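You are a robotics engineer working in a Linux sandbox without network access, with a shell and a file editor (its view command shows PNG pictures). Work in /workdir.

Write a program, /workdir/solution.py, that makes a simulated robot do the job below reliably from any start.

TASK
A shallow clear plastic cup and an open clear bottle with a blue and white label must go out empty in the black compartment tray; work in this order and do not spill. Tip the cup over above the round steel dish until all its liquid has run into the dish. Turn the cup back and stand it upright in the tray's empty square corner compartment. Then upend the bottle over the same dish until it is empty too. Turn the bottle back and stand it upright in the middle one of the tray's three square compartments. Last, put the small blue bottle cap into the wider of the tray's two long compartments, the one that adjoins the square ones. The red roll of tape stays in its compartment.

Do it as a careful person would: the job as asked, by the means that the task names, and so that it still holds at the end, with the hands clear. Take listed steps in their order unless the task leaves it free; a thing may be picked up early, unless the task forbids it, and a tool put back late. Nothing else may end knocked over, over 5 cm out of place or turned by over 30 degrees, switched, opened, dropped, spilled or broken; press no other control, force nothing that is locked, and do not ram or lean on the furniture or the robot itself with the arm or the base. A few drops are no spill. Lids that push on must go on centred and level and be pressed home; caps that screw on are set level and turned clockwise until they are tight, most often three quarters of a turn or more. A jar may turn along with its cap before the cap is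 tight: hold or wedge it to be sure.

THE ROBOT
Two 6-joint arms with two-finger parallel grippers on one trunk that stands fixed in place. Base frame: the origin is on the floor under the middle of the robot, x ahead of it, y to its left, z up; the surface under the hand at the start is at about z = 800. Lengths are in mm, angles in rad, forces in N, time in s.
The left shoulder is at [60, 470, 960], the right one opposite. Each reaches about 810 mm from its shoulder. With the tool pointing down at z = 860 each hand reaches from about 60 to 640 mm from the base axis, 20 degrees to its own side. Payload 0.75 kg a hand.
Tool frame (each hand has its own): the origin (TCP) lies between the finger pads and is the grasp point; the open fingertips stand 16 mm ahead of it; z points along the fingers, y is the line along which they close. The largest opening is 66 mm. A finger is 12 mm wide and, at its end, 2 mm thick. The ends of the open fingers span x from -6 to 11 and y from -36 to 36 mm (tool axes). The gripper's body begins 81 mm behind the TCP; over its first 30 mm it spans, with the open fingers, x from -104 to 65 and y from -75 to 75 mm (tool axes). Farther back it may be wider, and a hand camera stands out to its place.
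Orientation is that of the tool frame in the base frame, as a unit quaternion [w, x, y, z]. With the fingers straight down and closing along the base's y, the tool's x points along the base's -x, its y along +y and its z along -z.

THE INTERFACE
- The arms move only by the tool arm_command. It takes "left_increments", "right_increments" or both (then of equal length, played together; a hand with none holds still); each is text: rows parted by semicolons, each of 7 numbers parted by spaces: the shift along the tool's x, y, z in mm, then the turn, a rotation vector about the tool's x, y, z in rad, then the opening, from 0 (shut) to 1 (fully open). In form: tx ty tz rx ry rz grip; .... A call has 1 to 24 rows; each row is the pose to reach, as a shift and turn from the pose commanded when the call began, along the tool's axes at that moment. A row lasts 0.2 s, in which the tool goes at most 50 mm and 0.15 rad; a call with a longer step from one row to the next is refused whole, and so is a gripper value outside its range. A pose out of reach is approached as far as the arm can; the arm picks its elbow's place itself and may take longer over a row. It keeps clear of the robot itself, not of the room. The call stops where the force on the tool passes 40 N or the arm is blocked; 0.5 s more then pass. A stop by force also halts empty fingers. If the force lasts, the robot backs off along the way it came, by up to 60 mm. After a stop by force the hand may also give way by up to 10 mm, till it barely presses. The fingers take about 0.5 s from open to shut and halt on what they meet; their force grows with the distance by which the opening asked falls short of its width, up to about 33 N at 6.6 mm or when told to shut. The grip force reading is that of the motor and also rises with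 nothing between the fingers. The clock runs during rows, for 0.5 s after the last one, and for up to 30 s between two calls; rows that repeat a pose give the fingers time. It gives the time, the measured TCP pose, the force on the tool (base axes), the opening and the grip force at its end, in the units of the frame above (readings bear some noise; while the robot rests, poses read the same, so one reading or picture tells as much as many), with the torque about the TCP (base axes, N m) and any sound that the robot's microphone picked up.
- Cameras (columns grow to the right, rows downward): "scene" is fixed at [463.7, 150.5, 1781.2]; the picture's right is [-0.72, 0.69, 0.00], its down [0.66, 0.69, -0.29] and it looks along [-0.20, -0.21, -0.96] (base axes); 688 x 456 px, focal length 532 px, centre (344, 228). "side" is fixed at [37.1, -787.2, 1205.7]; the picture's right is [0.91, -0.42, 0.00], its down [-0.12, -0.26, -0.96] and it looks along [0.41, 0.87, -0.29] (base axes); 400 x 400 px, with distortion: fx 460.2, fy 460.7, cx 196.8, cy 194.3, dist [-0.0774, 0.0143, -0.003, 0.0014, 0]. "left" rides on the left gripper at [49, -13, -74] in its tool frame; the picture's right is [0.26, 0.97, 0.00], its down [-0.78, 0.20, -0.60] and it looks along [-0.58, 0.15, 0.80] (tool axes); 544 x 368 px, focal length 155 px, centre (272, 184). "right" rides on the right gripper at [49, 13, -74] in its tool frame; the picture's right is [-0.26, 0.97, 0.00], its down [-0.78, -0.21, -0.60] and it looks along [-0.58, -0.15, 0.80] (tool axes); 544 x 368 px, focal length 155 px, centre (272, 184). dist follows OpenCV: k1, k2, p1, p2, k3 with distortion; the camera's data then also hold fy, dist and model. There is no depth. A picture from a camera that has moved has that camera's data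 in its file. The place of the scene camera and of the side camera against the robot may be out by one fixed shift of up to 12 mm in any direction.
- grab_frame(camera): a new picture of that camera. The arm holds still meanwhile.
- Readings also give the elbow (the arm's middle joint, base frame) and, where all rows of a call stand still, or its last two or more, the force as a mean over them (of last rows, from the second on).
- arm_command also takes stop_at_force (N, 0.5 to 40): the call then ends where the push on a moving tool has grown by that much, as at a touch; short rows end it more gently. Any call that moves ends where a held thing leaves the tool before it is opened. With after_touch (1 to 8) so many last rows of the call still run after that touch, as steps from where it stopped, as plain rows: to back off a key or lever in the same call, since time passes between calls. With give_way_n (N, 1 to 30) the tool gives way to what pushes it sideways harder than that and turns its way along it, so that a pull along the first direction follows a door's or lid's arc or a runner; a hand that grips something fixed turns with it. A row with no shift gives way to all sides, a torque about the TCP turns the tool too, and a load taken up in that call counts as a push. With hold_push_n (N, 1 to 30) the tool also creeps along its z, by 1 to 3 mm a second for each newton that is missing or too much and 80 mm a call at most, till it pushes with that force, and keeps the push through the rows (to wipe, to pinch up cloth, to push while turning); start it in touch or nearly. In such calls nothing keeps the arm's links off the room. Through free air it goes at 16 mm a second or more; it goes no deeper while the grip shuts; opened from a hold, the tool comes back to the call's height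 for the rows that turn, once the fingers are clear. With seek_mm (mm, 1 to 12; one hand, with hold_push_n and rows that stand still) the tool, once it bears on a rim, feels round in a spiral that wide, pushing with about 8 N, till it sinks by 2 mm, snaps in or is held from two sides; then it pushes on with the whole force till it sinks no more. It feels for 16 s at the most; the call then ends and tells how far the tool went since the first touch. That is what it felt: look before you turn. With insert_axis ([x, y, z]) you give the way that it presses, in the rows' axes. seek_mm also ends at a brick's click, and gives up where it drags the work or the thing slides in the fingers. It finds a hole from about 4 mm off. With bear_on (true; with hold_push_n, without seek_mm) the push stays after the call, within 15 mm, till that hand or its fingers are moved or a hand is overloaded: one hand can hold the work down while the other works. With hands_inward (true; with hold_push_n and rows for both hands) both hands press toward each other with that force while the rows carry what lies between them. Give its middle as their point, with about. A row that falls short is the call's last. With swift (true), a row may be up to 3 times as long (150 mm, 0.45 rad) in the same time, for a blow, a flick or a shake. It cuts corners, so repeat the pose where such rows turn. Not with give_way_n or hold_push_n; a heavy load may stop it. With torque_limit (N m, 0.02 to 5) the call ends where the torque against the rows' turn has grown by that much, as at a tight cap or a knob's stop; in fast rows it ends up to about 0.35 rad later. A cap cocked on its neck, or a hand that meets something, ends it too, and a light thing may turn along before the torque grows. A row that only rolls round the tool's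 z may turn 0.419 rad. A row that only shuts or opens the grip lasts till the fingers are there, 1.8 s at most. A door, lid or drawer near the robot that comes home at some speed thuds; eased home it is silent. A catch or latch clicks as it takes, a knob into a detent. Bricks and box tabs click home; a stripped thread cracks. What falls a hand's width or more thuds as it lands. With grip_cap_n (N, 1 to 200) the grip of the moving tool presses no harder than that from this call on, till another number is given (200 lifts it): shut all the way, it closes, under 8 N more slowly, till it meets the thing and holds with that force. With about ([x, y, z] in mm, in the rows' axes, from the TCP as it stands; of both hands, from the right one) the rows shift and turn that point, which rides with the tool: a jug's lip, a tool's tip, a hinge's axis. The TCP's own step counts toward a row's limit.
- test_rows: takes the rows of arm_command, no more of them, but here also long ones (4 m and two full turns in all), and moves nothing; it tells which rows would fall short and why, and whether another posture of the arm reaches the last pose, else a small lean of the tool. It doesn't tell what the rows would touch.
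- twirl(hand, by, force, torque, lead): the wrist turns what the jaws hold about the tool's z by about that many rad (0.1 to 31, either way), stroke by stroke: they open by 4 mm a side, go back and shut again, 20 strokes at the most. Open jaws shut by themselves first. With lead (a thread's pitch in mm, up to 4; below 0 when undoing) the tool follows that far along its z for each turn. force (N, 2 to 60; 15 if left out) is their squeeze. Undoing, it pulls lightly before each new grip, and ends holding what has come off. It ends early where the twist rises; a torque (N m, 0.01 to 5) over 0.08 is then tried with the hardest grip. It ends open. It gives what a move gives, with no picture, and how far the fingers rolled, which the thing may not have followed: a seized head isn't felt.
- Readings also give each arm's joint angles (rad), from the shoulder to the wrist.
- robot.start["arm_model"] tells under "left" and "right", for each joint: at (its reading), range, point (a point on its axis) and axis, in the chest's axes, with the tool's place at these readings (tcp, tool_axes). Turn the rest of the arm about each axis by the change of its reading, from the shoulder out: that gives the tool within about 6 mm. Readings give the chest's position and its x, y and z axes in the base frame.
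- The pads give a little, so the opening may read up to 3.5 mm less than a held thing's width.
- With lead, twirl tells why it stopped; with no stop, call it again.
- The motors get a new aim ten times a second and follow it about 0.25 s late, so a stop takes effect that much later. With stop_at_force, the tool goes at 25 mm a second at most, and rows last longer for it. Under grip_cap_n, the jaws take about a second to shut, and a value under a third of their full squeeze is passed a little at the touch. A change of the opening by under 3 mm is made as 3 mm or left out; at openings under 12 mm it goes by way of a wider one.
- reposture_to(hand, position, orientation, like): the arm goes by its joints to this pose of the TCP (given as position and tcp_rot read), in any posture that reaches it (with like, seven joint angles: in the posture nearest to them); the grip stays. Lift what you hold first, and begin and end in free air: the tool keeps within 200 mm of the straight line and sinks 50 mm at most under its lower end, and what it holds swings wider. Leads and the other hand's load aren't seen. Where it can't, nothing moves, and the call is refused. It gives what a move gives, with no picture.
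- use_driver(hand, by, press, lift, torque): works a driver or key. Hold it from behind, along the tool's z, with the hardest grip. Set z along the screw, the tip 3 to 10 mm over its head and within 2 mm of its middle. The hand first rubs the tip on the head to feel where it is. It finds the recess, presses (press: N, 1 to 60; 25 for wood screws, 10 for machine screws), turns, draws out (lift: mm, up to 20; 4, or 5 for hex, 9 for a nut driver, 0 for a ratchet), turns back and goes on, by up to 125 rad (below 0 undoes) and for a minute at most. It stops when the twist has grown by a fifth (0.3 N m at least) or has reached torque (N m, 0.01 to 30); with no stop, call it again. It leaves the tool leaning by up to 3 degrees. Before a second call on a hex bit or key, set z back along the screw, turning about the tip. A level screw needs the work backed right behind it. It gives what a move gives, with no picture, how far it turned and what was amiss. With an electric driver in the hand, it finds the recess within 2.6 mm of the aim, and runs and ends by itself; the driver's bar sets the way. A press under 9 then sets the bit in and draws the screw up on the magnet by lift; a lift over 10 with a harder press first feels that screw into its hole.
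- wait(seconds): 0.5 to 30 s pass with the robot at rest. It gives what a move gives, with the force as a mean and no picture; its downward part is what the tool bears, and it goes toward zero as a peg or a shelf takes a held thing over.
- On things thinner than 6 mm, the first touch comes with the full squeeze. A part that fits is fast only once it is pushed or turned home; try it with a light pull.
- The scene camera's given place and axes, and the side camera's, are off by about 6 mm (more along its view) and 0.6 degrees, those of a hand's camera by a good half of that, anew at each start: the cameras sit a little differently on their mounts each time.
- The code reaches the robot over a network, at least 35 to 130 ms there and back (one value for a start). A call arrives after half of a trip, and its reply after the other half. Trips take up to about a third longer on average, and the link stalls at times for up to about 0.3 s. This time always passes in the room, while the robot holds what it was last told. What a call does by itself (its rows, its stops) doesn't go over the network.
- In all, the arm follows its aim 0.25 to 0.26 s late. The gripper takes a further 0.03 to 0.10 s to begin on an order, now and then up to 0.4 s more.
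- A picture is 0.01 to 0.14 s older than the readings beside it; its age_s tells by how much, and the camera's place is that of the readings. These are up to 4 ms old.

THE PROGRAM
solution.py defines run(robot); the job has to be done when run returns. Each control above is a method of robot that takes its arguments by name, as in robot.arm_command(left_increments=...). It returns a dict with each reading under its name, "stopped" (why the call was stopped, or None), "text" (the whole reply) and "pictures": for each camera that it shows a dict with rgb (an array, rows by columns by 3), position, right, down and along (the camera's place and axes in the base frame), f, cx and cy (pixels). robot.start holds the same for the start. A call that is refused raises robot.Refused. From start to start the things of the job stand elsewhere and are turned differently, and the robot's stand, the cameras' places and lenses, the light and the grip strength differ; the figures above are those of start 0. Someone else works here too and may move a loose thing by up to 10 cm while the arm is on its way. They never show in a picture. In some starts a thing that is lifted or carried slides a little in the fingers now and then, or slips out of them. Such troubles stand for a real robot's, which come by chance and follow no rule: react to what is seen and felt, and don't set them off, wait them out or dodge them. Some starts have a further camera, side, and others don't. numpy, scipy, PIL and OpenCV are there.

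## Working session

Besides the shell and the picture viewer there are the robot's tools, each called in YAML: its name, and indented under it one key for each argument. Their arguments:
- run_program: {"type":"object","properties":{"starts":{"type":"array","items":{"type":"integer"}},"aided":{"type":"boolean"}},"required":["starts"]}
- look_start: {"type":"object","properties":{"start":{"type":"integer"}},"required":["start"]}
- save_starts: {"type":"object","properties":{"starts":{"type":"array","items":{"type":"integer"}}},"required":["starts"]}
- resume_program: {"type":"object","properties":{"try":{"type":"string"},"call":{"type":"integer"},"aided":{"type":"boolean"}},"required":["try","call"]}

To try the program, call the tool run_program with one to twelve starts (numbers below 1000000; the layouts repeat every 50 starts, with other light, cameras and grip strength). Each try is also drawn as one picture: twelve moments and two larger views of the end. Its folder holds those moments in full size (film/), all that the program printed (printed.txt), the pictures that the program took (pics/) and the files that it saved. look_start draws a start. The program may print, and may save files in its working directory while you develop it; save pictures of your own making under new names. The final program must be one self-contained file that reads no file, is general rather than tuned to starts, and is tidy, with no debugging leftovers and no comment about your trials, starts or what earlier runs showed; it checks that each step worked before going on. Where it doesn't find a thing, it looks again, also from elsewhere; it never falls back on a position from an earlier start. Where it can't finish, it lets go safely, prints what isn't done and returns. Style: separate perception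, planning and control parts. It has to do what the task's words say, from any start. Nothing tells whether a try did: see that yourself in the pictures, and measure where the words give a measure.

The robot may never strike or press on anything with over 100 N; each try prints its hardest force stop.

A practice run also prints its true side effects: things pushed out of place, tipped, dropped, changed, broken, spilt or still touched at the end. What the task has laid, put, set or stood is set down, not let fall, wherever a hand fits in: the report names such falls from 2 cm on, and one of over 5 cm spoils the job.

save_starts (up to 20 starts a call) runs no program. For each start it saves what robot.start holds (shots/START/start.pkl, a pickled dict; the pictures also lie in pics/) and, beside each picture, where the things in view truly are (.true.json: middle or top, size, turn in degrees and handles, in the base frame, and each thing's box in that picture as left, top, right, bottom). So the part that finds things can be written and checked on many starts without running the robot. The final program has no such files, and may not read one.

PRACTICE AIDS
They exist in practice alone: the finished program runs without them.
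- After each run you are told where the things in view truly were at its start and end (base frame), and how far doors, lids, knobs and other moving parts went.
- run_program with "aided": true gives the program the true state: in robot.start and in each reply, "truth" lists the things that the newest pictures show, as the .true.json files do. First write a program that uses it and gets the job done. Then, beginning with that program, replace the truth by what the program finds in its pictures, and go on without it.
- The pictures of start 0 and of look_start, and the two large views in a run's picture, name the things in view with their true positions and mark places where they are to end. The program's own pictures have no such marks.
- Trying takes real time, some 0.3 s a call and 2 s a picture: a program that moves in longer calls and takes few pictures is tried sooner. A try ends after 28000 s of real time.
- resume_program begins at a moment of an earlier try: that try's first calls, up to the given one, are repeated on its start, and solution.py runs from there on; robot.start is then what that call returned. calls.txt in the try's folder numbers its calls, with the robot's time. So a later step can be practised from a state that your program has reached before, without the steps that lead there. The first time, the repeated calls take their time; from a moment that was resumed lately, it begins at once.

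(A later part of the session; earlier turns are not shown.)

```bash
cd /workdir; cat src/p2_shapes.py src/p3_percept.py
```

```text
# ======================================================================================
# Perception: the things' shapes and the edges that they show
# ======================================================================================

# Each thing's frame lies in the middle of its foot, z up. Profiles are (radius, height) pairs.
CUP = np.array([[30.5, 0], [36.5, 26], [40.2, 31.8]])
CUP_POOL = np.array([31.4, 9.5])
BOTTLE = np.array([[27.3, 3], [27.3, 97], [11.3, 129], [10.5, 148]])
BOTTLE_RING = np.array([12.0, 131])
BOTTLE_BAND = np.array([77.6, 89])
BOTTLE_POOL = np.array([26.8, 14])
DISH = np.array([[37.5, 0], [44.8, 33.3]])
DISH_FLOOR = np.array([33.8, 6])
CAP = np.array([[13.8, 0.5], [13.2, 14.5]])
TAPE = np.array([[31.6, 0], [31.6, 19.5]])
TAPE_HOLE = np.array([20.0])
# The tray's y runs along its long side, its x from the square compartments to the long ones.
TRAY = np.array([84.6, 119.8, 16.6])          # half width, half length, corner radius
TRAY_WALL = np.array([[0.0, 32], [11, 0]])    # (inset, height)
TRAY_FLOOR, SQUARES_X, SQUARE_PITCH, LONG_X = 4.0, -38.0, 74.0, 21.0
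# Corners of a finger's outline in the tool frame, y from its pad: outer edge, tip, tip, inner edge.
FINGER = np.array([[17.2, 20.2, -25], [8.65, 0.65, 17.9], [-1.0, 0.2, 16.4], [-22.5, 6.0, -45]])

LIGHT, BLUE, RED = range(3)
# A cue says how an edge looks: in which channel its inside differs from its outside, and by about how much.
Cue = namedtuple("Cue", "channel contrast ridge")
DARK, STEEL, CLEAR, SHEEN, BRIGHT = (Cue(LIGHT, c, False) for c in (-0.3, -0.12, -0.06, 0.12, 0.25))
CAP_BLUE, BAND_BLUE, RING_BLUE = Cue(BLUE, 0.25, False), Cue(BLUE, 0.07, False), Cue(BLUE, 0.1, True)
TAPE_RED, CUP_TINT, LIQUID = Cue(RED, 0.2, False), Cue(BLUE, -0.025, False), Cue(RED, -0.035, False)

# Points of an edge, with the way along it and the way out of the thing.
Edge = namedtuple("Edge", "points along outward cue")


def part(edge, keep):
    return Edge(edge.points[keep], edge.along[keep], edge.outward[keep], edge.cue)


def ring(radius, height, cue, count=24):
    outward = flat((np.arange(count) + 0.5) * 2 * np.pi / count)
    return Edge(radius * outward + height * Z, np.cross(Z, outward), outward, cue)


def silhouette(levels, eye):
    """Of the level outlines of a convex thing, the parts that lie outermost as seen from the eye."""
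    ways = np.array([level.points for level in levels]) - eye
    out, down = np.sum(ways * levels[0].outward, -1), -ways[..., 2]
    outermost = np.arctan2(out, np.where(down[:, :1].sum() > 0, down, -down)).argmax(0)
    return [part(level, outermost == k) for k, level in enumerate(levels)]


def flanks(low, high, eye, cue, count):
    """The two side lines of a cone's silhouette."""
    slope, distance = (high[0] - low[0]) / (high[1] - low[1]), np.hypot(eye[0], eye[1])
    cosine = (low[0] + slope * (eye[2] - low[1])) / max(distance, 1e-6)
    edges = []
    for side in (1, -1) if abs(cosine) < 0.9 else ():
        outward = flat(np.arctan2(eye[1], eye[0]) + side * np.arccos(cosine))
        ends = [r * outward + z * Z for r, z in (low, high)]
        points = np.linspace(*ends, count + 2)[1:-1]
        edges.append(Edge(points, 0 * points + unit(ends[1] - ends[0]), 0 * points + outward, cue))
    return edges


def tray_edges(eye):
    half_x, half_y, radius = TRAY
    corners = np.array([[1, 1, 0], [-1, 1, 0], [-1, -1, 0], [1, -1, 0]]) * [half_x - radius, half_y - radius, 0]
    centres, headings = [], []
    for k, count in enumerate((11, 16, 11, 16)):
        centres += [corners[k]] * 2 + list(np.linspace(corners[k], corners[(k + 1) % 4], count))
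        headings += [k + 1 / 3, k + 2 / 3] + [k + 1] * count
    outward = flat(np.array(headings) * np.pi / 2)
    return silhouette([Edge(np.array(centres) + (radius - inset) * outward + z * Z, np.cross(Z, outward),
                            outward, DARK) for inset, z in TRAY_WALL], eye)


def crossing(edge, eye, height):
    """Where the lines of sight to an edge pass this height."""
    shares = (height - edge.points[:, 2:]) / np.maximum(eye[2] - edge.points[:, 2:], 1e-3)
    return (edge.points + shares * (eye - edge.points))[:, :2]


def tape_edges(eye):
    hole = ring(TAPE_HOLE[0], TAPE[1, 1], TAPE_RED, 12)
    edges = [silhouette([ring(*level, TAPE_RED, 16) for level in TAPE], eye)[1], hole._replace(outward=-hole.outward)]
    return [part(edge, np.abs(crossing(edge, eye, 30)).max(1) < 35) for edge in edges]


def dish_edges(eye):
    rim, floor = ring(*DISH[1], STEEL, 32), ring(*DISH_FLOOR, SHEEN, 24)
    rim = silhouette([ring(*DISH[0], STEEL, 32), rim], eye)[1]
    return [rim, part(floor, np.linalg.norm(crossing(floor, eye, DISH[1, 1]), axis=1) < DISH[1, 0] - 4)]


def cap_edges(eye):
    return silhouette([ring(*CAP[0], DARK, 16), ring(*CAP[1], CAP_BLUE, 16)], eye)


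def cup_edges(eye):
    return (silhouette([ring(*level, CUP_TINT, 48) for level in CUP[::2]], eye)
            + flanks(CUP[0], CUP[1], eye, CUP_TINT, 4))


def pool_edges(radius):
    return lambda eye: [ring(radius[0], 0, LIQUID, 24)] if eye[2] > 0.3 * np.hypot(eye[0], eye[1]) else []


def bottle_edges(eye):
    low, high = (ring(BOTTLE[0, 0], z, BAND_BLUE, 12) for z in BOTTLE_BAND)
    shoulder = silhouette([ring(*level, CLEAR, 16) for level in BOTTLE[:3]], eye)[1]
    edges = [ring(*BOTTLE_RING, RING_BLUE, 32), *flanks(BOTTLE[0], BOTTLE[1], eye, CLEAR, 8)]
    if eye[2] > BOTTLE[-1, 1]:
        edges.append(shoulder)
    if abs(eye[2] - BOTTLE_BAND[0]) < 2 * np.hypot(eye[0], eye[1]):
        edges += [low._replace(outward=0 * low.points - Z), high._replace(outward=0 * low.points + Z)]
    return edges


def bench_edges(eye):
    points = np.linspace(-400 * Y, 400 * Y, 24)
    return [Edge(points, 0 * points + Y, 0 * points - X, BRIGHT)] if eye[0] > -10 else []


def finger_corners(gap):
    return [(FINGER + gap / 2 * Y) * [1, side, 1] for side in (1, -1)]


def finger_edges(gap):
    edges = []
    for side, corners in zip((1, -1), finger_corners(gap)):
        for k, shares, outward in ((0, np.linspace(0.45, 0.95, 7), X), (1, np.array([0.35, 0.65]), -side * Y),
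                                   (2, np.linspace(0.06, 0.85, 9), -side * Y)):
            points = corners[k] + shares[:, None] * (corners[k + 1] - corners[k])
            edges.append(Edge(points, 0 * points + unit(corners[k + 1] - corners[k]), 0 * points + outward, DARK))
    return edges


EDGES = {"tray": tray_edges, "tape": tape_edges, "dish": dish_edges, "cap": cap_edges, "cup": cup_edges,
         "bottle": bottle_edges, "cup pool": pool_edges(CUP_POOL), "bottle pool": pool_edges(BOTTLE_POOL),
         "front": bench_edges}
POOLS = {"cup": CUP_POOL, "bottle": BOTTLE_POOL}
PROFILES = {"cup": CUP, "bottle": BOTTLE, "dish": DISH, "cap": CAP}

# What hides things behind it, as balls.
SCREENS = {"bottle": balls_along(50 * Z, 70 * Z, 27, 2),
           "dish": np.c_[26 * flat(np.arange(8) * np.pi / 4) + 20 * Z, np.full(8, 16)],
           "tray": np.array([[x, y, 17, 18] for x in np.linspace(-66, 66, 6) for y in np.linspace(-101, 101, 9)])}
# Colours that a thing has to show: (radius, height) of a ring on or round it, channel, least and most value.
TONES = {"cap": [((7, 15), BLUE, 0.15, 1.5), ((7, 15), RED, -1, -0.08), ((24, 12), BLUE, -0.3, 0.1)],
         "dish": [((38, 26), LIGHT, 0.25, 1.0), ((38, 26), RED, -0.08, 0.08), ((38, 26), BLUE, -0.08, 0.1),
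                  ((15, 26), LIGHT, 0.3, 2.5)]}

# ======================================================================================
# Perception: pictures, and the estimate of where everything truly is
# ======================================================================================

def camera_pose(data):
    left, _, right = np.linalg.svd(np.c_[data["right"], data["down"], data["along"]])
    return pose(data["position"], left @ right)


class Picture:
    """A picture, split into brightness, blueness and redness relative to the bench's white."""

    def __init__(self, camera, data):
        self.camera, self.focal = camera, data["f"]
        self.centre = np.array([data["cx"], data["cy"]]) - 0.5
        rgb = data["rgb"].astype(np.float32)
        grey = rgb.mean(2)
        pale = (grey >= np.percentile(grey, 70)) & (np.ptp(rgb, axis=2) < 0.3 * grey + 10)
        r, g, b = np.moveaxis(rgb / np.maximum(np.median(rgb[pale], 0) if pale.any() else 200, 60), 2, 0)
        self.channels = np.float32([(r + g + b) / 3, b - (r + g) / 2, r - (g + b) / 2])
        self.size = np.array(grey.shape[::-1])
        self.blurred = {}

    def pixels(self, points):
        """Pixels of points in the camera's frame."""
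        return points[..., :2] / np.maximum(points[..., 2:], 1.0) * self.focal + self.centre

    def holds(self, pixels, margin=4):
        return np.all((pixels > margin) & (pixels < self.size - 1 - margin), -1)

    def sample(self, channel, pixels, blur):
        if (channel, blur) not in self.blurred:
            self.blurred[channel, blur] = cv2.GaussianBlur(self.channels[channel], (0, 0), blur)
        places = np.clip(pixels, -10, 5000).astype(np.float32).reshape(-1, 2)
        padded = np.r_[places, np.zeros((-len(places) % 1024, 2), np.float32)].reshape(-1, 1024, 2)
        values = cv2.remap(self.blurred[channel, blur], padded, None, cv2.INTER_LINEAR,
                           borderMode=cv2.BORDER_REPLICATE)
        return values.ravel()[:len(places)].reshape(pixels.shape[:-1])

    def strength(self, cue, pixels, normals, scale, blur=0.7):
        """How well edges show at these pixels; about 1 where they do. `scale` is in pixels a mm."""
        reach = np.maximum(1.8 + blur, 3.0 * scale)[..., None] if cue.ridge else 0.5 + blur
        inner, outer = (self.sample(cue.channel, pixels + side * reach * normals, blur) for side in (-1, 1))
        if cue.ridge:
            return (self.sample(cue.channel, pixels, blur) - np.maximum(inner, outer)) / cue.contrast
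        return (inner - outer) / cue.contrast

    def trace(self, edge, frame):
        """Pixels, outward normals and scales of an edge whose thing has this pose in the camera's frame."""
        points = apply(frame, edge.points)
        pixels = self.pixels(points)
        along = unit(self.pixels(apply(frame, edge.points + 0.2 * edge.along)) - pixels)
        normals = along[..., ::-1] * [1, -1]
        outward = np.sum((self.pixels(apply(frame, edge.points + 0.2 * edge.outward)) - pixels) * normals, -1)
        scales = self.focal / np.maximum(points[..., 2], 1.0)
        return pixels, normals * np.sign(outward)[..., None], scales


class Estimate:
    """A Kalman estimate of small corrections, six to a frame, in a tree of frames.

    The frames are the hands (whose corrections are joint offsets), the cameras and the things.
    """

    OFFSET_SPREAD = np.radians([0.5, 0.5, 0.5, 1.5, 1.5, 3.5])
    PLAY_SPREAD = np.array([1.5, 1.5, 1.5, 3, 3, 3]) * 1e-3

    def __init__(self, start):
        self.slots, self.parents, self.bases = {}, {}, {}
        self.mean, self.covariance = np.zeros(0), np.zeros((0, 0))
        self.joints, self.gaps, self.last_joints = {}, {}, {}
        self.note(start)
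        self.attach("bench", None, pose(BENCH_Z * Z), [0, 0, 1.5, 0, 0, 0])
        self.attach("scene camera", None, camera_pose(start["pictures"]["scene"]), [8, 8, 9] + [0.007] * 3)
        for hand in HANDS:
            self.reset(hand, self.OFFSET_SPREAD)
            self.reset(hand + " play", self.PLAY_SPREAD)
            self.last_joints[hand] = self.joints[hand]
            mount = inverse(forward(hand, self.joints[hand])) @ camera_pose(start["pictures"][hand])
            self.attach(hand + " camera", hand, mount, [3, 3, 3] + [0.005] * 3)

    def note(self, readings):
        for hand in HANDS:
            self.joints[hand] = np.delete(np.array(readings[hand + "_joint angles"], float), 2)
            self.gaps[hand] = max(readings[hand + "_finger_gap"], 0.0)

    def reset(self, name, spread):
        if name not in self.slots:
            self.slots[name] = len(self.mean) + np.arange(6)
            self.mean, self.covariance = np.pad(self.mean, (0, 6)), np.pad(self.covariance, (0, 6))
        slot = self.slots[name]
        self.mean[slot], self.covariance[slot], self.covariance[:, slot] = 0, 0, 0
        self.loosen(name, spread)

    def loosen(self, name, spread):
        self.covariance[self.slots[name], self.slots[name]] += np.square(spread) + 1e-12

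    def attach(self, name, parent, base, spread):
        """From now on the frame rides on this parent, at about this pose in the parent's frame."""
        self.parents[name], self.bases[name] = parent, base
        self.reset(name, spread)

    def stands(self, name):
        return self.parents.get(name) == "bench"

    def held_by(self, hand):
        held = [name for name, parent in self.parents.items() if parent == "grip"]
        return held[0] if held and self.parents["grip"] == hand else None

    def forget(self, name):
        self.parents.pop(name, None)
        self.bases.pop(name, None)

    def adopt(self, match):
        self.mean, self.covariance = match.mean, match.covariance

    def age_play(self):
        """The share of the hands' errors that isn't constant fades as the arms move."""
        for hand in HANDS:
            keep = 0.97 * np.exp(-np.abs(self.joints[hand] - self.last_joints[hand]).sum())
            slot = self.slots[hand + " play"]
            self.mean[slot] *= keep
            self.covariance[slot] *= keep
            self.covariance[:, slot] *= keep
            self.loosen(hand + " play", self.PLAY_SPREAD * np.sqrt(1 - keep ** 2))
            self.last_joints[hand] = self.joints[hand]

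    def offsets(self, hand, means=None):
        means = self.mean if means is None else means
        return means[..., self.slots[hand]] + means[..., self.slots[hand + " play"]]

    def true_joints(self, hand):
        return self.joints[hand] + self.offsets(hand)

    def frame(self, name, means=None):
        """The pose of a frame in the base frame; one for each of the given means."""
        means = self.mean if means is None else means
        if name is None:
            return np.eye(4)
        if name in HANDS:
            return forward(name, self.joints[name] + self.offsets(name, means))
        return self.frame(self.parents[name], means) @ self.bases[name] @ nudge(means[..., self.slots[name]])

    def relative(self, name, other):
        """The pose of one frame in another."""
        return inverse(self.frame(other)) @ self.frame(name)

    def spread(self, name, other):
        """The standard error of one frame's position in another."""
        means = self.mean + np.linalg.cholesky(self.covariance).T
        places = (inverse(self.frame(other, means)) @ self.frame(name, means))[:, :3, 3]
        return np.linalg.norm(places - self.relative(name, other)[:3, 3])


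Track = namedtuple("Track", "name edge")
Match = namedtuple("Match", "mean covariance score shares counts")


class Matcher:
    """Fits the edges that the estimate expects in a picture to those that it shows."""

    def __init__(self, estimate, picture, names):
        self.estimate, self.picture, self.camera = estimate, picture, picture.camera + " camera"
        self.hidden = self.finger_mask()
        self.tracks = [Track(name, edge) for name in names for edge in self.visible_edges(name)]

    def finger_mask(self):
        mask = np.zeros(self.picture.size[::-1], np.uint8)
        hand = self.picture.camera
        if hand in HANDS:
            view = self.estimate.relative(hand, self.camera)
            for side, corners in zip((1, -1), finger_corners(self.estimate.gaps[hand])):
                root = corners[0] * [0, 1, 0] + np.array([[21, 14, -30], [21, 20, -50], [-20, 20, -72], [-25, -20, -72]]) * [1, side, 1]
                outline = self.picture.pixels(apply(view, np.r_[corners, root]))
                cv2.fillConvexPoly(mask, cv2.convexHull(np.int32(np.clip(outline, -3000, 3000))), 1)
        return cv2.dilate(mask, np.ones((9, 9), np.uint8)) > 0

    def blockers(self, name):
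        """Balls that may hide the thing: the arms, and the opaque or busy things."""
        estimate = self.estimate
        balls = [np.zeros((0, 4))]
        for hand in HANDS:
            if hand != self.picture.camera:
                balls += [arm_balls(hand, estimate.true_joints(hand)),
                          moved_balls(estimate.frame(hand), finger_balls(estimate.gaps[hand]))]
        for other, shape in SCREENS.items():
            if other not in (name, estimate.parents[name]) and other in estimate.bases:
                balls.append(moved_balls(estimate.frame(other), shape))
        return np.concatenate(balls)

    def unhidden(self, name, points):
        """Which of these points (base frame) the camera can see."""
        camera = self.estimate.frame(self.camera)
        local = apply(inverse(camera), points)
        pixels = self.picture.pixels(local)
        seen = self.picture.holds(pixels) & (local[..., 2] > 15)
        if name == self.picture.camera:
            return seen
        column, row = np.moveaxis(np.clip(pixels, 0, self.picture.size - 1).astype(int), -1, 0)
        seen &= ~self.hidden[row, column]
        rays = points - camera[:3, 3]
        length = np.linalg.norm(rays, axis=-1, keepdims=True)
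        balls = self.blockers(name)
        centres = balls[:, :3] - camera[:3, 3]
        depth = rays @ centres.T / length
        hidden = (depth > 0) & (depth < length) & (np.sum(centres ** 2, -1) - depth ** 2 < (balls[:, 3] + 2) ** 2)
        return seen & ~hidden.any(-1)

    def visible_edges(self, name):
        frame = self.estimate.frame(name)
        eye = self.estimate.relative(self.camera, name)[:3, 3]
        if name not in HANDS and np.linalg.norm(eye) > 900 and self.picture.camera in HANDS:
            return []
        edges = finger_edges(self.estimate.gaps[name]) if name in HANDS else EDGES[name](eye)
        if not edges:
            return []
        seen = self.unhidden(name, apply(frame, np.concatenate([edge.points for edge in edges])))
        keeps = np.split(seen, np.cumsum([len(edge.points) for edge in edges])[:-1])
        return [part(edge, keep) for edge, keep in zip(edges, keeps) if keep.any()]

    def views(self, means):
        """Each tracked thing's pose in the camera's frame."""
        camera = inverse(self.estimate.frame(self.camera, means))
        return {name: camera @ self.estimate.frame(name, means) for name in {track.name for track in self.tracks}}

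    def scores(self, means, blur):
        """How much of the expected edges shows under each of these means."""
        views, total = self.views(means), 0
        for name, edge in self.tracks:
            pixels, normals, scales = self.picture.trace(edge, views[name])
            total = total + np.clip(self.picture.strength(edge.cue, pixels, normals, scales, blur), 0, 1).sum(-1)
        return total

    def search(self, edge, pixels, normals, scales, windows):
        """For each point, how far along its normal the edge shows best, and whether it does show."""
        limit = np.ceil(windows.max()) + 1
        steps = np.arange(-limit, limit + 0.25, 0.5)
        places = (pixels[:, None, None] + normals[:, None, None] * steps[:, None, None]
                  + (normals[:, ::-1] * [1, -1])[:, None, None] * np.array([-1.2, 0, 1.2])[:, None])
        strength = self.picture.strength(edge.cue, places, normals[:, None, None], scales[:, None, None]).mean(-1)
        before, here, after = strength[:, :-2], strength[:, 1:-1], strength[:, 2:]
        near = steps[1:-1] / windows[:, None]
        merit = np.where((here >= before) & (here > after) & (here > 0.35) & (np.abs(near) <= 1),
                         np.tanh(here / 1.5) * np.exp(-0.5 * near ** 2), 0)
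        rows, best = np.arange(len(pixels)), merit.argmax(1)
        before, here, after = before[rows, best], here[rows, best], after[rows, best]
        fine = 0.25 * (before - after) / np.minimum(before - 2 * here + after, -1e-6)
        return steps[1:-1][best] + np.clip(fine, -0.5, 0.5), merit[rows, best] > 0

    def refine(self, mean, windows):
        """An iterated, robust Kalman update that begins at this mean and narrows its search."""
        prior, root = self.estimate.mean, np.linalg.cholesky(self.estimate.covariance)
        names = np.concatenate([[name] * len(edge.points) for name, edge in self.tracks])
        state = np.linalg.solve(root, mean - prior)
        for window in windows:
            views = self.views(prior + root @ state + np.r_[np.zeros((1, len(prior))), 1e-3 * root.T])
            slopes, misses, found, noise = [], [], [], []
            for name, edge in self.tracks:
                pixels, normals, scales = self.picture.trace(edge, views[name][0])
                moved = self.picture.pixels(apply(views[name][1:], edge.points)) - pixels
                slopes.append(np.sum(moved * normals, -1).T / 1e-3)
                noise.append(np.hypot(0.5, 0.4 * scales))
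                miss, shows = self.search(edge, pixels, normals, scales, np.maximum(window, 3 * noise[-1]))
                misses.append(miss)
                found.append(shows)
            slopes, misses, found, noise = map(np.concatenate, (slopes, misses, found, noise))
            aims, width = misses + slopes @ state, np.maximum(noise, window / 4)
            for _ in range(4):
                weights = found / (width ** 2 + (aims - slopes @ state) ** 2)
                information = np.eye(len(state)) + slopes.T @ (slopes * weights[:, None])
                state = np.linalg.solve(information, slopes.T @ (weights * aims))
        fits = found & (np.abs(aims - slopes @ state) < 1.6 * noise)
        covariance = root @ np.linalg.solve(information, root.T)
        return Match(prior + root @ state, (covariance + covariance.T) / 2, fits.sum() - 0.7 * state @ state,
                     {name: fits[names == name].mean() for name in set(names)},
                     {name: int(np.sum(names == name)) for name in set(names)})

    def match(self):
        """The best fit, from the estimate itself and from the likeliest of many guesses around it."""
        if not self.tracks:
            return Match(self.estimate.mean, self.estimate.covariance, 0, {}, {})
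        draws = np.random.default_rng(0).normal(size=(1500, len(self.estimate.mean)))
        guesses = self.estimate.mean + draws @ np.linalg.cholesky(self.estimate.covariance).T
        views = self.views(guesses[:50])
        doubt = max(self.picture.pixels(apply(views[name], edge.points)).std(0).mean() for name, edge in self.tracks)
        starts = [self.estimate.mean]
        if doubt > 2:
            starts += list(guesses[np.argsort(-self.scores(guesses, 2.5))[:5]])
        windows = (10, 7, 5, 3, 2, 2) if doubt > 2 else (4, 3, 2, 2)
        return max((self.refine(start, windows) for start in starts), key=lambda match: match.score)
```

```bash
cd /workdir; cat src/p4_find.py src/p5_eyes.py src/p6_plan.py
```

```text
# ======================================================================================
# Perception: finding things anywhere on the bench
# ======================================================================================

WORK_AREA = np.array([[170.0, -450], [690, 560]])
Sighting = namedtuple("Sighting", "frame quality")


def template(name, eye):
    """The edges of a thing that stands on the bench, with those of its liquid."""
    edges = EDGES[name](eye)
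    if name in POOLS:
        level = POOLS[name][1] * Z
        edges = edges + [edge._replace(points=edge.points + level) for edge in EDGES[name + " pool"](eye - level)]
    return [edge for edge in edges if len(edge.points)]


def template_scores(picture, edges, views, blur):
    """Mean strength of the edges at each of these poses in the camera's frame."""
    strengths = []
    for edge in edges:
        pixels, normals, scales = picture.trace(edge, views)
        strengths.append(picture.strength(edge.cue, pixels, normals, scales, blur) * picture.holds(pixels))
    return np.clip(np.concatenate(strengths, -1), -0.5, 1).mean(-1)


def tone_scores(picture, name, views):
    """The share of the thing's telling colours that shows at each of these poses."""
    shares = np.ones(len(views))
    for level, channel, low, high in TONES.get(name, ()):
        values = picture.sample(channel, picture.pixels(apply(views, ring(*level, None, 8).points)), 0.7)
        shares *= np.minimum(1.25 * np.mean((values > low) & (values < high), -1), 1)
    return shares


def square_grid(half, step):
    line = np.arange(-half + step / 2, half, step)
    return np.stack(np.meshgrid(line, line, [0]), -1).reshape(-1, 3)


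def sightings(estimate, picture, name, height=0.0, area=WORK_AREA, count=4):
    """The places on the bench that look most like a round thing, the best first."""
    camera = estimate.relative(picture.camera + " camera", "bench")
    view, found = inverse(camera), []

    def best_near(centre, half, step, blur):
        places = centre + square_grid(half, step)
        views = view @ pose(places)
        scores = template_scores(picture, template(name, camera[:3, 3] - centre), views, blur)
        scores *= tone_scores(picture, name, views)
        return Sighting(pose(places[scores.argmax()]), scores.max())

    for x, y in itertools.product(*(np.arange(low + 24, high + 24, 48) for low, high in area.T)):
        centre = apply(view, np.array([[x, y, height]]))[0]
        if centre[2] > 30 and picture.holds(picture.pixels(centre), -30):
            found.append(best_near(np.array([x, y, height]), 24, 4, 1.2))
    found.sort(key=lambda sighting: -sighting.quality)
    found = [best_near(sighting.frame[:3, 3], 4, 0.8, 0.7) for sighting in found[:count]]
    return sorted(found, key=lambda sighting: -sighting.quality)


def tray_sighting(estimate, picture):
    """The tray, found by swinging it round the roll of tape, and the end of it that holds the tape."""
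    camera = estimate.relative(picture.camera + " camera", "bench")
    best, best_end = Sighting(None, -1), 0
    for tape, end in itertools.product(sightings(estimate, picture, "tape", TRAY_FLOOR, count=2), (-1, 1)):
        for heading in np.arange(0, 2 * np.pi, 0.2):
            swings = pose(tape.frame[:3, 3] - TRAY_FLOOR * Z, about(Z, heading + np.linspace(0, 0.18, 10)))
            frames = swings @ pose([-SQUARES_X, -end * SQUARE_PITCH, 0])
            edges = template("tray", (inverse(frames[5]) @ camera)[:3, 3])
            scores = (template_scores(picture, edges, inverse(camera) @ frames, 1.5) + tape.quality) / 2
            if scores.max() > best.quality:
                best, best_end = Sighting(frames[scores.argmax()], scores.max()), end
    return best, best_end


# ======================================================================================
# Perception: looking
# ======================================================================================

THINGS = ("tray", "cup", "bottle", "cap", "dish")
PARTS = {"tray": "tape", "cup": "cup pool", "bottle": "bottle pool"}
FOUND_QUALITY = {"tray": 0.6, "cup": 0.55, "bottle": 0.5, "cap": 0.62, "dish": 0.62}


class Eyes:
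    """Takes pictures and keeps the estimate up to date with them."""

    def __init__(self, robot):
        self.robot, self.estimate = robot, Estimate(robot.start)
        self.calibrated, self.tape_end = set(), 0

    def picture(self, camera):
        self.estimate.age_play()
        if "grip" in self.estimate.bases:
            self.estimate.loosen("grip", [0.7, 0.3, 0.7, 0.03, 0.03, 0.03])
        picture = Picture(camera, self.robot.grab_frame(camera=camera)["pictures"][camera])
        if camera in HANDS and camera not in self.calibrated and self.estimate.gaps[camera] > 25:
            match = Matcher(self.estimate, picture, [camera]).match()
            if match.shares[camera] > 0.8:
                self.estimate.adopt(match)
                self.calibrated.add(camera)
        return picture

    def put(self, name, frame):
        """Note that a thing stands at about this pose on the bench."""
        self.estimate.attach(name, "bench", frame, [15, 15, 0.3, 0, 0, 0.03 * (name == "tray")])
        if name == "tray":
            self.estimate.attach("tape", name, pose([SQUARES_X, self.tape_end * SQUARE_PITCH, TRAY_FLOOR]), [1, 1, 0, 0, 0, 0])
        if name in POOLS:
            self.estimate.attach(name + " pool", name, pose(POOLS[name][1] * Z), [0, 0, 2.5, 0, 0, 0])

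    def search(self, picture, name):
        """Look for a thing all over the bench."""
        if name == "tray":
            sighting, end = tray_sighting(self.estimate, picture)
            self.tape_end = end if sighting.quality > FOUND_QUALITY[name] else self.tape_end
        else:
            sighting = sightings(self.estimate, picture, name)[0]
        if sighting.quality > FOUND_QUALITY[name]:
            self.put(name, sighting.frame)
        return sighting.quality > FOUND_QUALITY[name]

    def fit(self, picture):
        estimate = self.estimate
        names = [name for name in EDGES if name in estimate.bases]
        if picture.camera in self.calibrated and estimate.gaps[picture.camera] > 25 and not estimate.held_by(picture.camera):
            names.append(picture.camera)
        matcher = Matcher(estimate, picture, names)
        match = matcher.match()
        estimate.adopt(match)
        return match

    def look(self, camera):
        return self.fit(self.picture(camera))

    def survey(self):
        picture = self.picture("scene")
        for name in THINGS:
            if name not in self.estimate.bases:
                self.search(picture, name)
        return self.fit(picture)

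    def take(self, name, hand, thing):
        """Note that a hand holds the thing, at about this pose in the tool frame."""
        self.estimate.attach("grip", hand, np.eye(4), [2, 1, 2, 0.05, 0.05, 0.05])
        self.estimate.attach(name, "grip", thing, np.zeros(6))
        self.estimate.forget(name + " pool")


# ======================================================================================
# Planning
# ======================================================================================

def ball_ring(radius, height, size):
    return np.c_[ring(radius, height, None, 8).points, np.full(8, size)]


# The things as upright posts (radius, height) to keep clear of, and as balls while they are held.
POSTS = {"cup": [(40, 34)], "bottle": [(28, 108), (20, 124), (14, 148)], "dish": [(45, 36)], "cap": [(14, 16)]}
BODIES = {"cup": np.r_[ball_ring(33, 26, 8), ball_ring(24, 7, 7)],
          "bottle": np.r_[ball_ring(20, 8, 8), balls_along(30 * Z, 97 * Z, 28, 4), balls_along(124 * Z, 138 * Z, 13, 2)],
          "cap": ball_ring(7, 8, 8)}
TRAY_BOX, PLINTH_BOX = np.array([85, 120, 35]), np.array([195, 700, 845])
SAFE_CLEARANCE, LEAST_CLEARANCE = 25.0, 6.0

# A grip: the thing's pose in the tool frame, the way back from it in the thing's frame, and the jaws' opening.
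Grip = namedtuple("Grip", "thing back gap")
Choice = namedtuple("Choice", "cost joints tool")


class NoWay(Exception):
    """The planner has found no safe way."""


class Obstacles:
    """What one arm has to keep clear of, as flat-topped posts and boxes."""

    def __init__(self, estimate, hand):
        self.hand = hand
        names, posts = ["bench"], [(0, 0, 1e4, estimate.frame("bench")[2, 3])]
        for name, shape in POSTS.items():
            if estimate.stands(name):
                x, y, z = estimate.frame(name)[:3, 3]
                names += [name] * len(shape)
                posts += [(x, y, radius, z + height) for radius, height in shape]
        other = other_hand(hand)
        _, fore, tool = arm_frames(other, estimate.true_joints(other))
        for frame, balls in ((fore, balls_along(0 * X, FOREARM * X, 60, 4)), (tool, balls_along(-110 * Z, -25 * Z, [110, 65], 2))):
            names += ["arm"] * len(balls)
            posts += [(x, y, radius, z + radius) for x, y, z, radius in moved_balls(frame, balls)]
        self.posts, self.boxes = np.array(posts), [(np.eye(4), PLINTH_BOX)]
        if estimate.stands("tray"):
            self.boxes.append((estimate.frame("tray"), TRAY_BOX))
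        self.names = np.array(names + ["plinth", "tray"][:len(self.boxes)])
        self.tops = np.r_[self.posts[:, 3], [frame[2, 3] + box[2] for frame, box in self.boxes]]

    def without(self, name):
        rest = copy.copy(self)
        rest.tops = np.where(self.names == name, 0, self.tops)
        return rest

    def gaps(self, balls):
        """Level distances from the balls' centres to the obstacles."""
        gaps = [np.hypot(balls[..., :1] - self.posts[:, 0], balls[..., 1:2] - self.posts[:, 1]) - self.posts[:, 2]]
        for frame, box in self.boxes:
            outside = np.abs((balls[..., :2] - frame[:2, 3]) @ frame[:2, :2]) - box[:2]
            gaps.append(np.linalg.norm(np.maximum(outside, 0), axis=-1, keepdims=True))
        return np.maximum(np.concatenate(gaps, -1), 0)

    def clearance(self, balls, but=()):
        above, gaps = balls[..., 2:3] - self.tops, self.gaps(balls)
        distances = np.where(gaps > 0, np.hypot(gaps, np.maximum(above, 0)), above) - balls[..., 3:]
        return distances[..., ~np.isin(self.names, but)].min((-1, -2))

    def lift(self, balls, margin):
        """How far the balls have to rise to be clear by the margin."""
        room = (balls[..., 3:] + margin) ** 2 - self.gaps(balls) ** 2
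        return np.where(room > 0, self.tops + np.sqrt(np.abs(room)) - balls[..., 2:3], -np.inf).max((-1, -2))

    def arm_clearance(self, joints, tip_balls, but=()):
        """The clearance of the whole arm. What is at its tip (tool frame) may touch the obstacles in `but`."""
        arm = arm_balls(self.hand, joints)[..., len(UPPER_ARM_BALLS):, :]
        return np.minimum(self.clearance(arm), self.clearance(moved_balls(forward(self.hand, joints), tip_balls), but))


def tip_balls(gap, name=None, thing=None):
    """The fingers, with what they hold."""
    return finger_balls(gap) if name is None else np.r_[finger_balls(gap), moved_balls(thing, BODIES[name])]


def posture_cost(joints):
    """Postures near a joint's limit, or with a rolled forearm, cost more."""
    room = np.minimum(joints - JOINT_LOW, JOINT_HIGH - joints)
    return np.sum(np.maximum(1 - room / 0.3, 0) ** 2, -1) + 0.3 * joints[..., 3] ** 2 + 0.03 * joints[..., 5] ** 2


def clearance_cost(clearance):
    return np.where(clearance < LEAST_CLEARANCE, np.inf, 3 * np.maximum(1 - clearance / SAFE_CLEARANCE, 0) ** 2)


def solve_paths(hand, tools):
    """Joint angles along each row of tool poses, and which rows the arm can follow."""
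    joints = [solve(hand, tools[:, 0])]
    for k in range(1, tools.shape[1]):
        joints.append(solve(hand, tools[:, k], joints[-1]))
    joints = np.stack(joints, 1)
    return joints, in_range(joints).all(1) & (np.abs(np.diff(joints, axis=1)).max((1, 2)) < 0.7)


def cheapest(obstacles, tools, tips, but, extra=0.0, precise=False):
    """Of rows of tool poses, the one that the arm follows best. Precise moves want a bent wrist."""
    joints, possible = solve_paths(obstacles.hand, tools)
    extra = extra + precise * 0.5 * np.maximum(1 - np.abs(joints[..., 4]).min(1) / 0.3, 0) ** 2
    costs = np.where(possible, posture_cost(joints).max(1) + extra, np.inf)
    for batch in np.array_split(np.argsort(costs)[:possible.sum()], 1 + possible.sum() // 100):
        if len(batch):
            costs[batch] += clearance_cost(obstacles.arm_clearance(joints[batch], tips, but).min(1))
    best = costs.argmin()
    return Choice(costs[best], joints[best], tools[best])


def spun(feet, spins):
    return pose(feet, about(Z, spins))


CUP_SLOPE, CUP_PINCH, PAD_MIDDLE = np.radians(14), np.array([35.5, 25]), np.array([3.0, 0, 6])


def grips(name):
    """The ways to hold a thing. In each the tool heads along the thing's x."""
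    if name == "cup":
        for side, pitch in itertools.product((1, -1), np.radians([40, 47, 55, 63])):
            lean = about(X, -side * CUP_SLOPE)
            axes = lean @ tool_axes(0, pitch)
            tool = pose(side * CUP_PINCH[0] * Y + CUP_PINCH[1] * Z - axes @ PAD_MIDDLE, axes)
            yield Grip(inverse(tool), lean @ Z, 32.0)
    elif name == "bottle":
        for pitch in np.radians([12, 17, 23]):
            axes = tool_axes(0, pitch)
            yield Grip(inverse(pose(85 * Z + axes @ [-2, 0, 5], axes)), -X, FULL_GAP)
    else:
        for pitch in np.radians([90, 82, 74, 66, 58]):
            axes = tool_axes(0, pitch)
            yield Grip(inverse(pose(8 * Z - axes @ [4, 0, 11], axes)), Z, 54.0)


STAND_OFF = {"cup": 60.0, "bottle": 70.0, "cap": 60.0}


def plan_pick(obstacles, name, foot, grip):
    """From which side to take a thing: the postures at the stand-off, halfway and at the thing."""
    backs = pose(np.array([1, 0.5, 0])[:, None] * STAND_OFF[name] * grip.back)
    tools = spun(foot, np.radians(np.arange(-180, 180, 2)))[:, None] @ backs @ inverse(grip.thing)
    return cheapest(obstacles, tools, tip_balls(grip.gap), (name, "bench"), precise=True)


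def goal_frames(name, tray, tape_end):
    """The poses in which a thing may stand in its compartment, as the fingers need room beside it."""
    if name == "bottle":
        return tray @ spun([SQUARES_X, 0, TRAY_FLOOR], np.radians(np.arange(-180, 180, 2)))
    if name == "cup":
        spins = np.add.outer([45, 135, 225, 315], [-8, -4, 0, 4, 8]).ravel()
        return tray @ spun([SQUARES_X - 1.5, -tape_end * (SQUARE_PITCH + 1.5), TRAY_FLOOR], np.radians(spins))
    return np.array([tray @ spun([LONG_X, y, TRAY_FLOOR], spin) for y in range(-60, 61, 20) for spin in (0, np.pi)])


HOVER = 48.0


def plan_place(obstacles, name, goals, thing, gap):
    """How to set a held thing down: the postures above the goal, halfway and at the goal."""
    tools = pose(np.array([1, 0.5, 0])[:, None] * HOVER * Z) @ goals[:, None] @ inverse(thing)
    return cheapest(obstacles, tools, finger_balls(gap), ("tray", "bench"), precise=True)


# For pouring: the mouth (radius, height), how far past the dish's middle its lip is held, and the tilts at
# which the liquid may begin to run and has run out. From the cup it also runs back along the wall's outside.
Pour = namedtuple("Pour", "mouth lead runs_from runs_to")
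POURS = {"cup": Pour((39.5, 33), 9.0, np.radians(25), np.radians(85)),
         "bottle": Pour((10.5, 148), -14.0, np.radians(85), np.radians(135))}
FULL_TILTS = {"cup": np.radians([115, 103]), "bottle": np.radians([150, 138])}
POUR_STEPS = 16


def pour_orientations(thing, full_tilt):
    """Rows of tool orientations that tip the held thing from upright to the full tilt."""
    upright, axis = thing[:3, :3].T, thing[:3, 2]
    pitch, roll = np.arcsin(-upright[2, 2]), np.arctan2(upright[2, 1], -upright[2, 0])
    rolls, shares, rows = np.linspace(0, np.pi, 181), np.linspace(0.05, 1, POUR_STEPS), []
    for end_pitch, way in itertools.product(np.radians(np.arange(-8, 57, 8)), (1, -1)):
        enough = (tool_axes(0, end_pitch, roll + way * rolls) @ axis)[:, 2] < np.cos(full_tilt)
        for swing, dip in itertools.product((-0.6, -0.3, 0, 0.3, 0.6), (0, 0.3)) if enough.any() else ():
            rows.append(tool_axes(swing * (shares - 0.5), pitch + shares * (end_pitch - pitch) + dip * np.sin(np.pi * shares),
                                  roll + shares * way * rolls[enough.argmax()]))
    return np.array(rows).reshape(-1, POUR_STEPS, 3, 3)


def pour_choice(obstacles, name, dish, thing, gap, full_tilt):
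    (radius, height), lead, runs_from, runs_to = POURS[name]
    headings = heading_to(obstacles.hand, dish) + np.radians(np.arange(-90, 91, 15))
    axes = (about(Z, headings)[:, None, None] @ pour_orientations(thing, full_tilt)).reshape(-1, POUR_STEPS, 3, 3)
    held = pose(rotation=axes) @ thing
    up, tilts = held[..., :3, 2], tilt(held)
    ahead = unit(up * [1, 1, 0])
    lips = held[..., :3, 3] + height * up + radius * (up[..., 2:] * ahead - np.sin(tilts)[..., None] * Z)
    tools = pose(dish + (POSTS["dish"][0][1] + 12) * Z + lead * ahead - lips, axes)
    fit = (np.all((tilts < runs_from) | (np.linalg.norm(lips, axis=-1) > 50), 1)
           & in_range(solve(obstacles.hand, shifted(tools, 30 * Z)), 0.25).all(1))
    if not fit.any():
        return Choice(np.inf, None, None)
    tools, runs, tips = tools[fit], ((tilts > runs_from) & (tilts < runs_to))[fit], tip_balls(gap, name, thing)
    lifts = np.array([np.maximum(obstacles.lift(moved_balls(row, GRIPPER_BALLS), 18),
                                 obstacles.lift(moved_balls(row, tips), 11)) for row in tools]).clip(0)
    steps = np.abs(np.subtract.outer(*[np.arange(POUR_STEPS)] * 2))
    lifts = (lifts[:, None] - 12 * steps).max(-1)
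    return cheapest(obstacles, shifted(tools, lifts[..., None] * Z), tips, ("dish",), ((lifts * runs).max(1) / 30) ** 2)


def plan_pour(obstacles, name, dish, thing, gap):
    """A way of tipping that keeps the lip low over the dish, and the fingers out of the stream."""
    choices = [pour_choice(obstacles, name, dish, thing, gap, full_tilt) for full_tilt in FULL_TILTS[name]]
    return min((choice._replace(cost=choice.cost + k) for k, choice in enumerate(choices)), key=lambda choice: choice.cost)


def levelled(hand, paths, axis):
    """The paths, with the wrist turned so that the held thing's lean changes evenly from end to end."""
    probes, paths = np.r_[np.zeros((1, 6)), 1e-3 * np.eye(6)[3:]], paths.copy()
    for _ in range(3):
        leans = (forward(hand, paths[..., None, :] + probes)[..., :3, :3] @ axis)[..., :2]
        slopes = (leans[..., 1:, :] - leans[..., :1, :]) / 1e-3
        miss = leans[..., 0, :] - np.linspace(leans[:, 0, 0], leans[:, -1, 0], paths.shape[1], axis=1)
        square = np.swapaxes(slopes, -1, -2) @ slopes + 0.03 * np.eye(2)
        paths[..., 3:] -= (slopes @ np.linalg.solve(square, miss[..., None]))[..., 0]
    return paths


def plan_transit(obstacles, start, goal, tips, axis=None):
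    """A clear path between two postures, if need be up and over. `axis` (tool frame) is to stay upright."""
    hand = obstacles.hand

    def corners(joints):
        tool = forward(hand, joints)
        inward = unit((SHOULDER[hand] - tool[:3, 3]) * [1, 1, 0])
        return [joints] + [reach(hand, shifted(tool, up * Z + back * inward), joints)
                           for up, back in ((30, 0), (70, 0), (120, 0), (180, 0), (60, 60), (130, 60), (40, -60))]

    paths = np.array([np.r_[np.linspace(start, a, 7)[:-1], np.linspace(a, b, 30), np.linspace(b, goal, 7)[1:]]
                      for a, b in itertools.product(corners(start), corners(goal))])
    if axis is not None:
        paths = levelled(hand, paths, axis)
    tools = forward(hand, paths)
    clearances = obstacles.arm_clearance(paths, tips)
    from_start, from_goal = (apart(tools, tools[:, k, None])[0] for k in (0, -1))
    wanted = np.minimum(np.minimum(clearances[:, :1] + 0.25 * from_start, clearances[:, -1:] + 0.25 * from_goal), 35)
    short = (wanted - clearances).max(1)
    unsafe = ((clearances < np.minimum(wanted - 4, 10)).any(1) | ~in_range(paths[:, 1:-1], 0.1).all(1))
    if axis is not None:
        leans = np.arccos((tools[..., :3, :3] @ axis)[..., 2].clip(-1, 1))
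        unsafe |= leans.max(1) > leans[:, [0, -1]].max(1) + 0.12
    costs = np.where(unsafe, np.inf, apart(tools[:, 1:], tools[:, :-1])[0].sum(1) + 20 * short)
    if np.isinf(costs.min()):
        raise NoWay("no clear way for the %s arm" % hand)
    return paths[costs.argmin()]


def choose_grip(estimate, name, tape_end):
    """The hand and the grip that best suit taking the thing, emptying it and setting it down."""
    options = []
    for hand, grip in itertools.product(HANDS, grips(name)):
        obstacles = Obstacles(estimate, hand)
        pick = plan_pick(obstacles, name, estimate.frame(name)[:3, 3], grip)
        obstacles = obstacles.without(name)
        place = plan_place(obstacles, name, goal_frames(name, estimate.frame("tray"), tape_end), grip.thing, WIDTHS[name])
        options.append([pick.cost + place.cost, obstacles, grip])
    options = sorted((option for option in options if np.isfinite(option[0])), key=lambda option: option[0])
    if name in POURS:
        for option in options:
            option[0] += plan_pour(option[1], name, estimate.frame("dish")[:3, 3], option[2].thing, WIDTHS[name]).cost
    cost, obstacles, grip = min(options, key=lambda option: option[0], default=(np.inf, None, None))
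    if np.isinf(cost):
        raise NoWay("no grip for the " + name)
    return obstacles.hand, grip


WIDTHS = {"cup": 3.0, "bottle": 55.0, "cap": 28.0}
```

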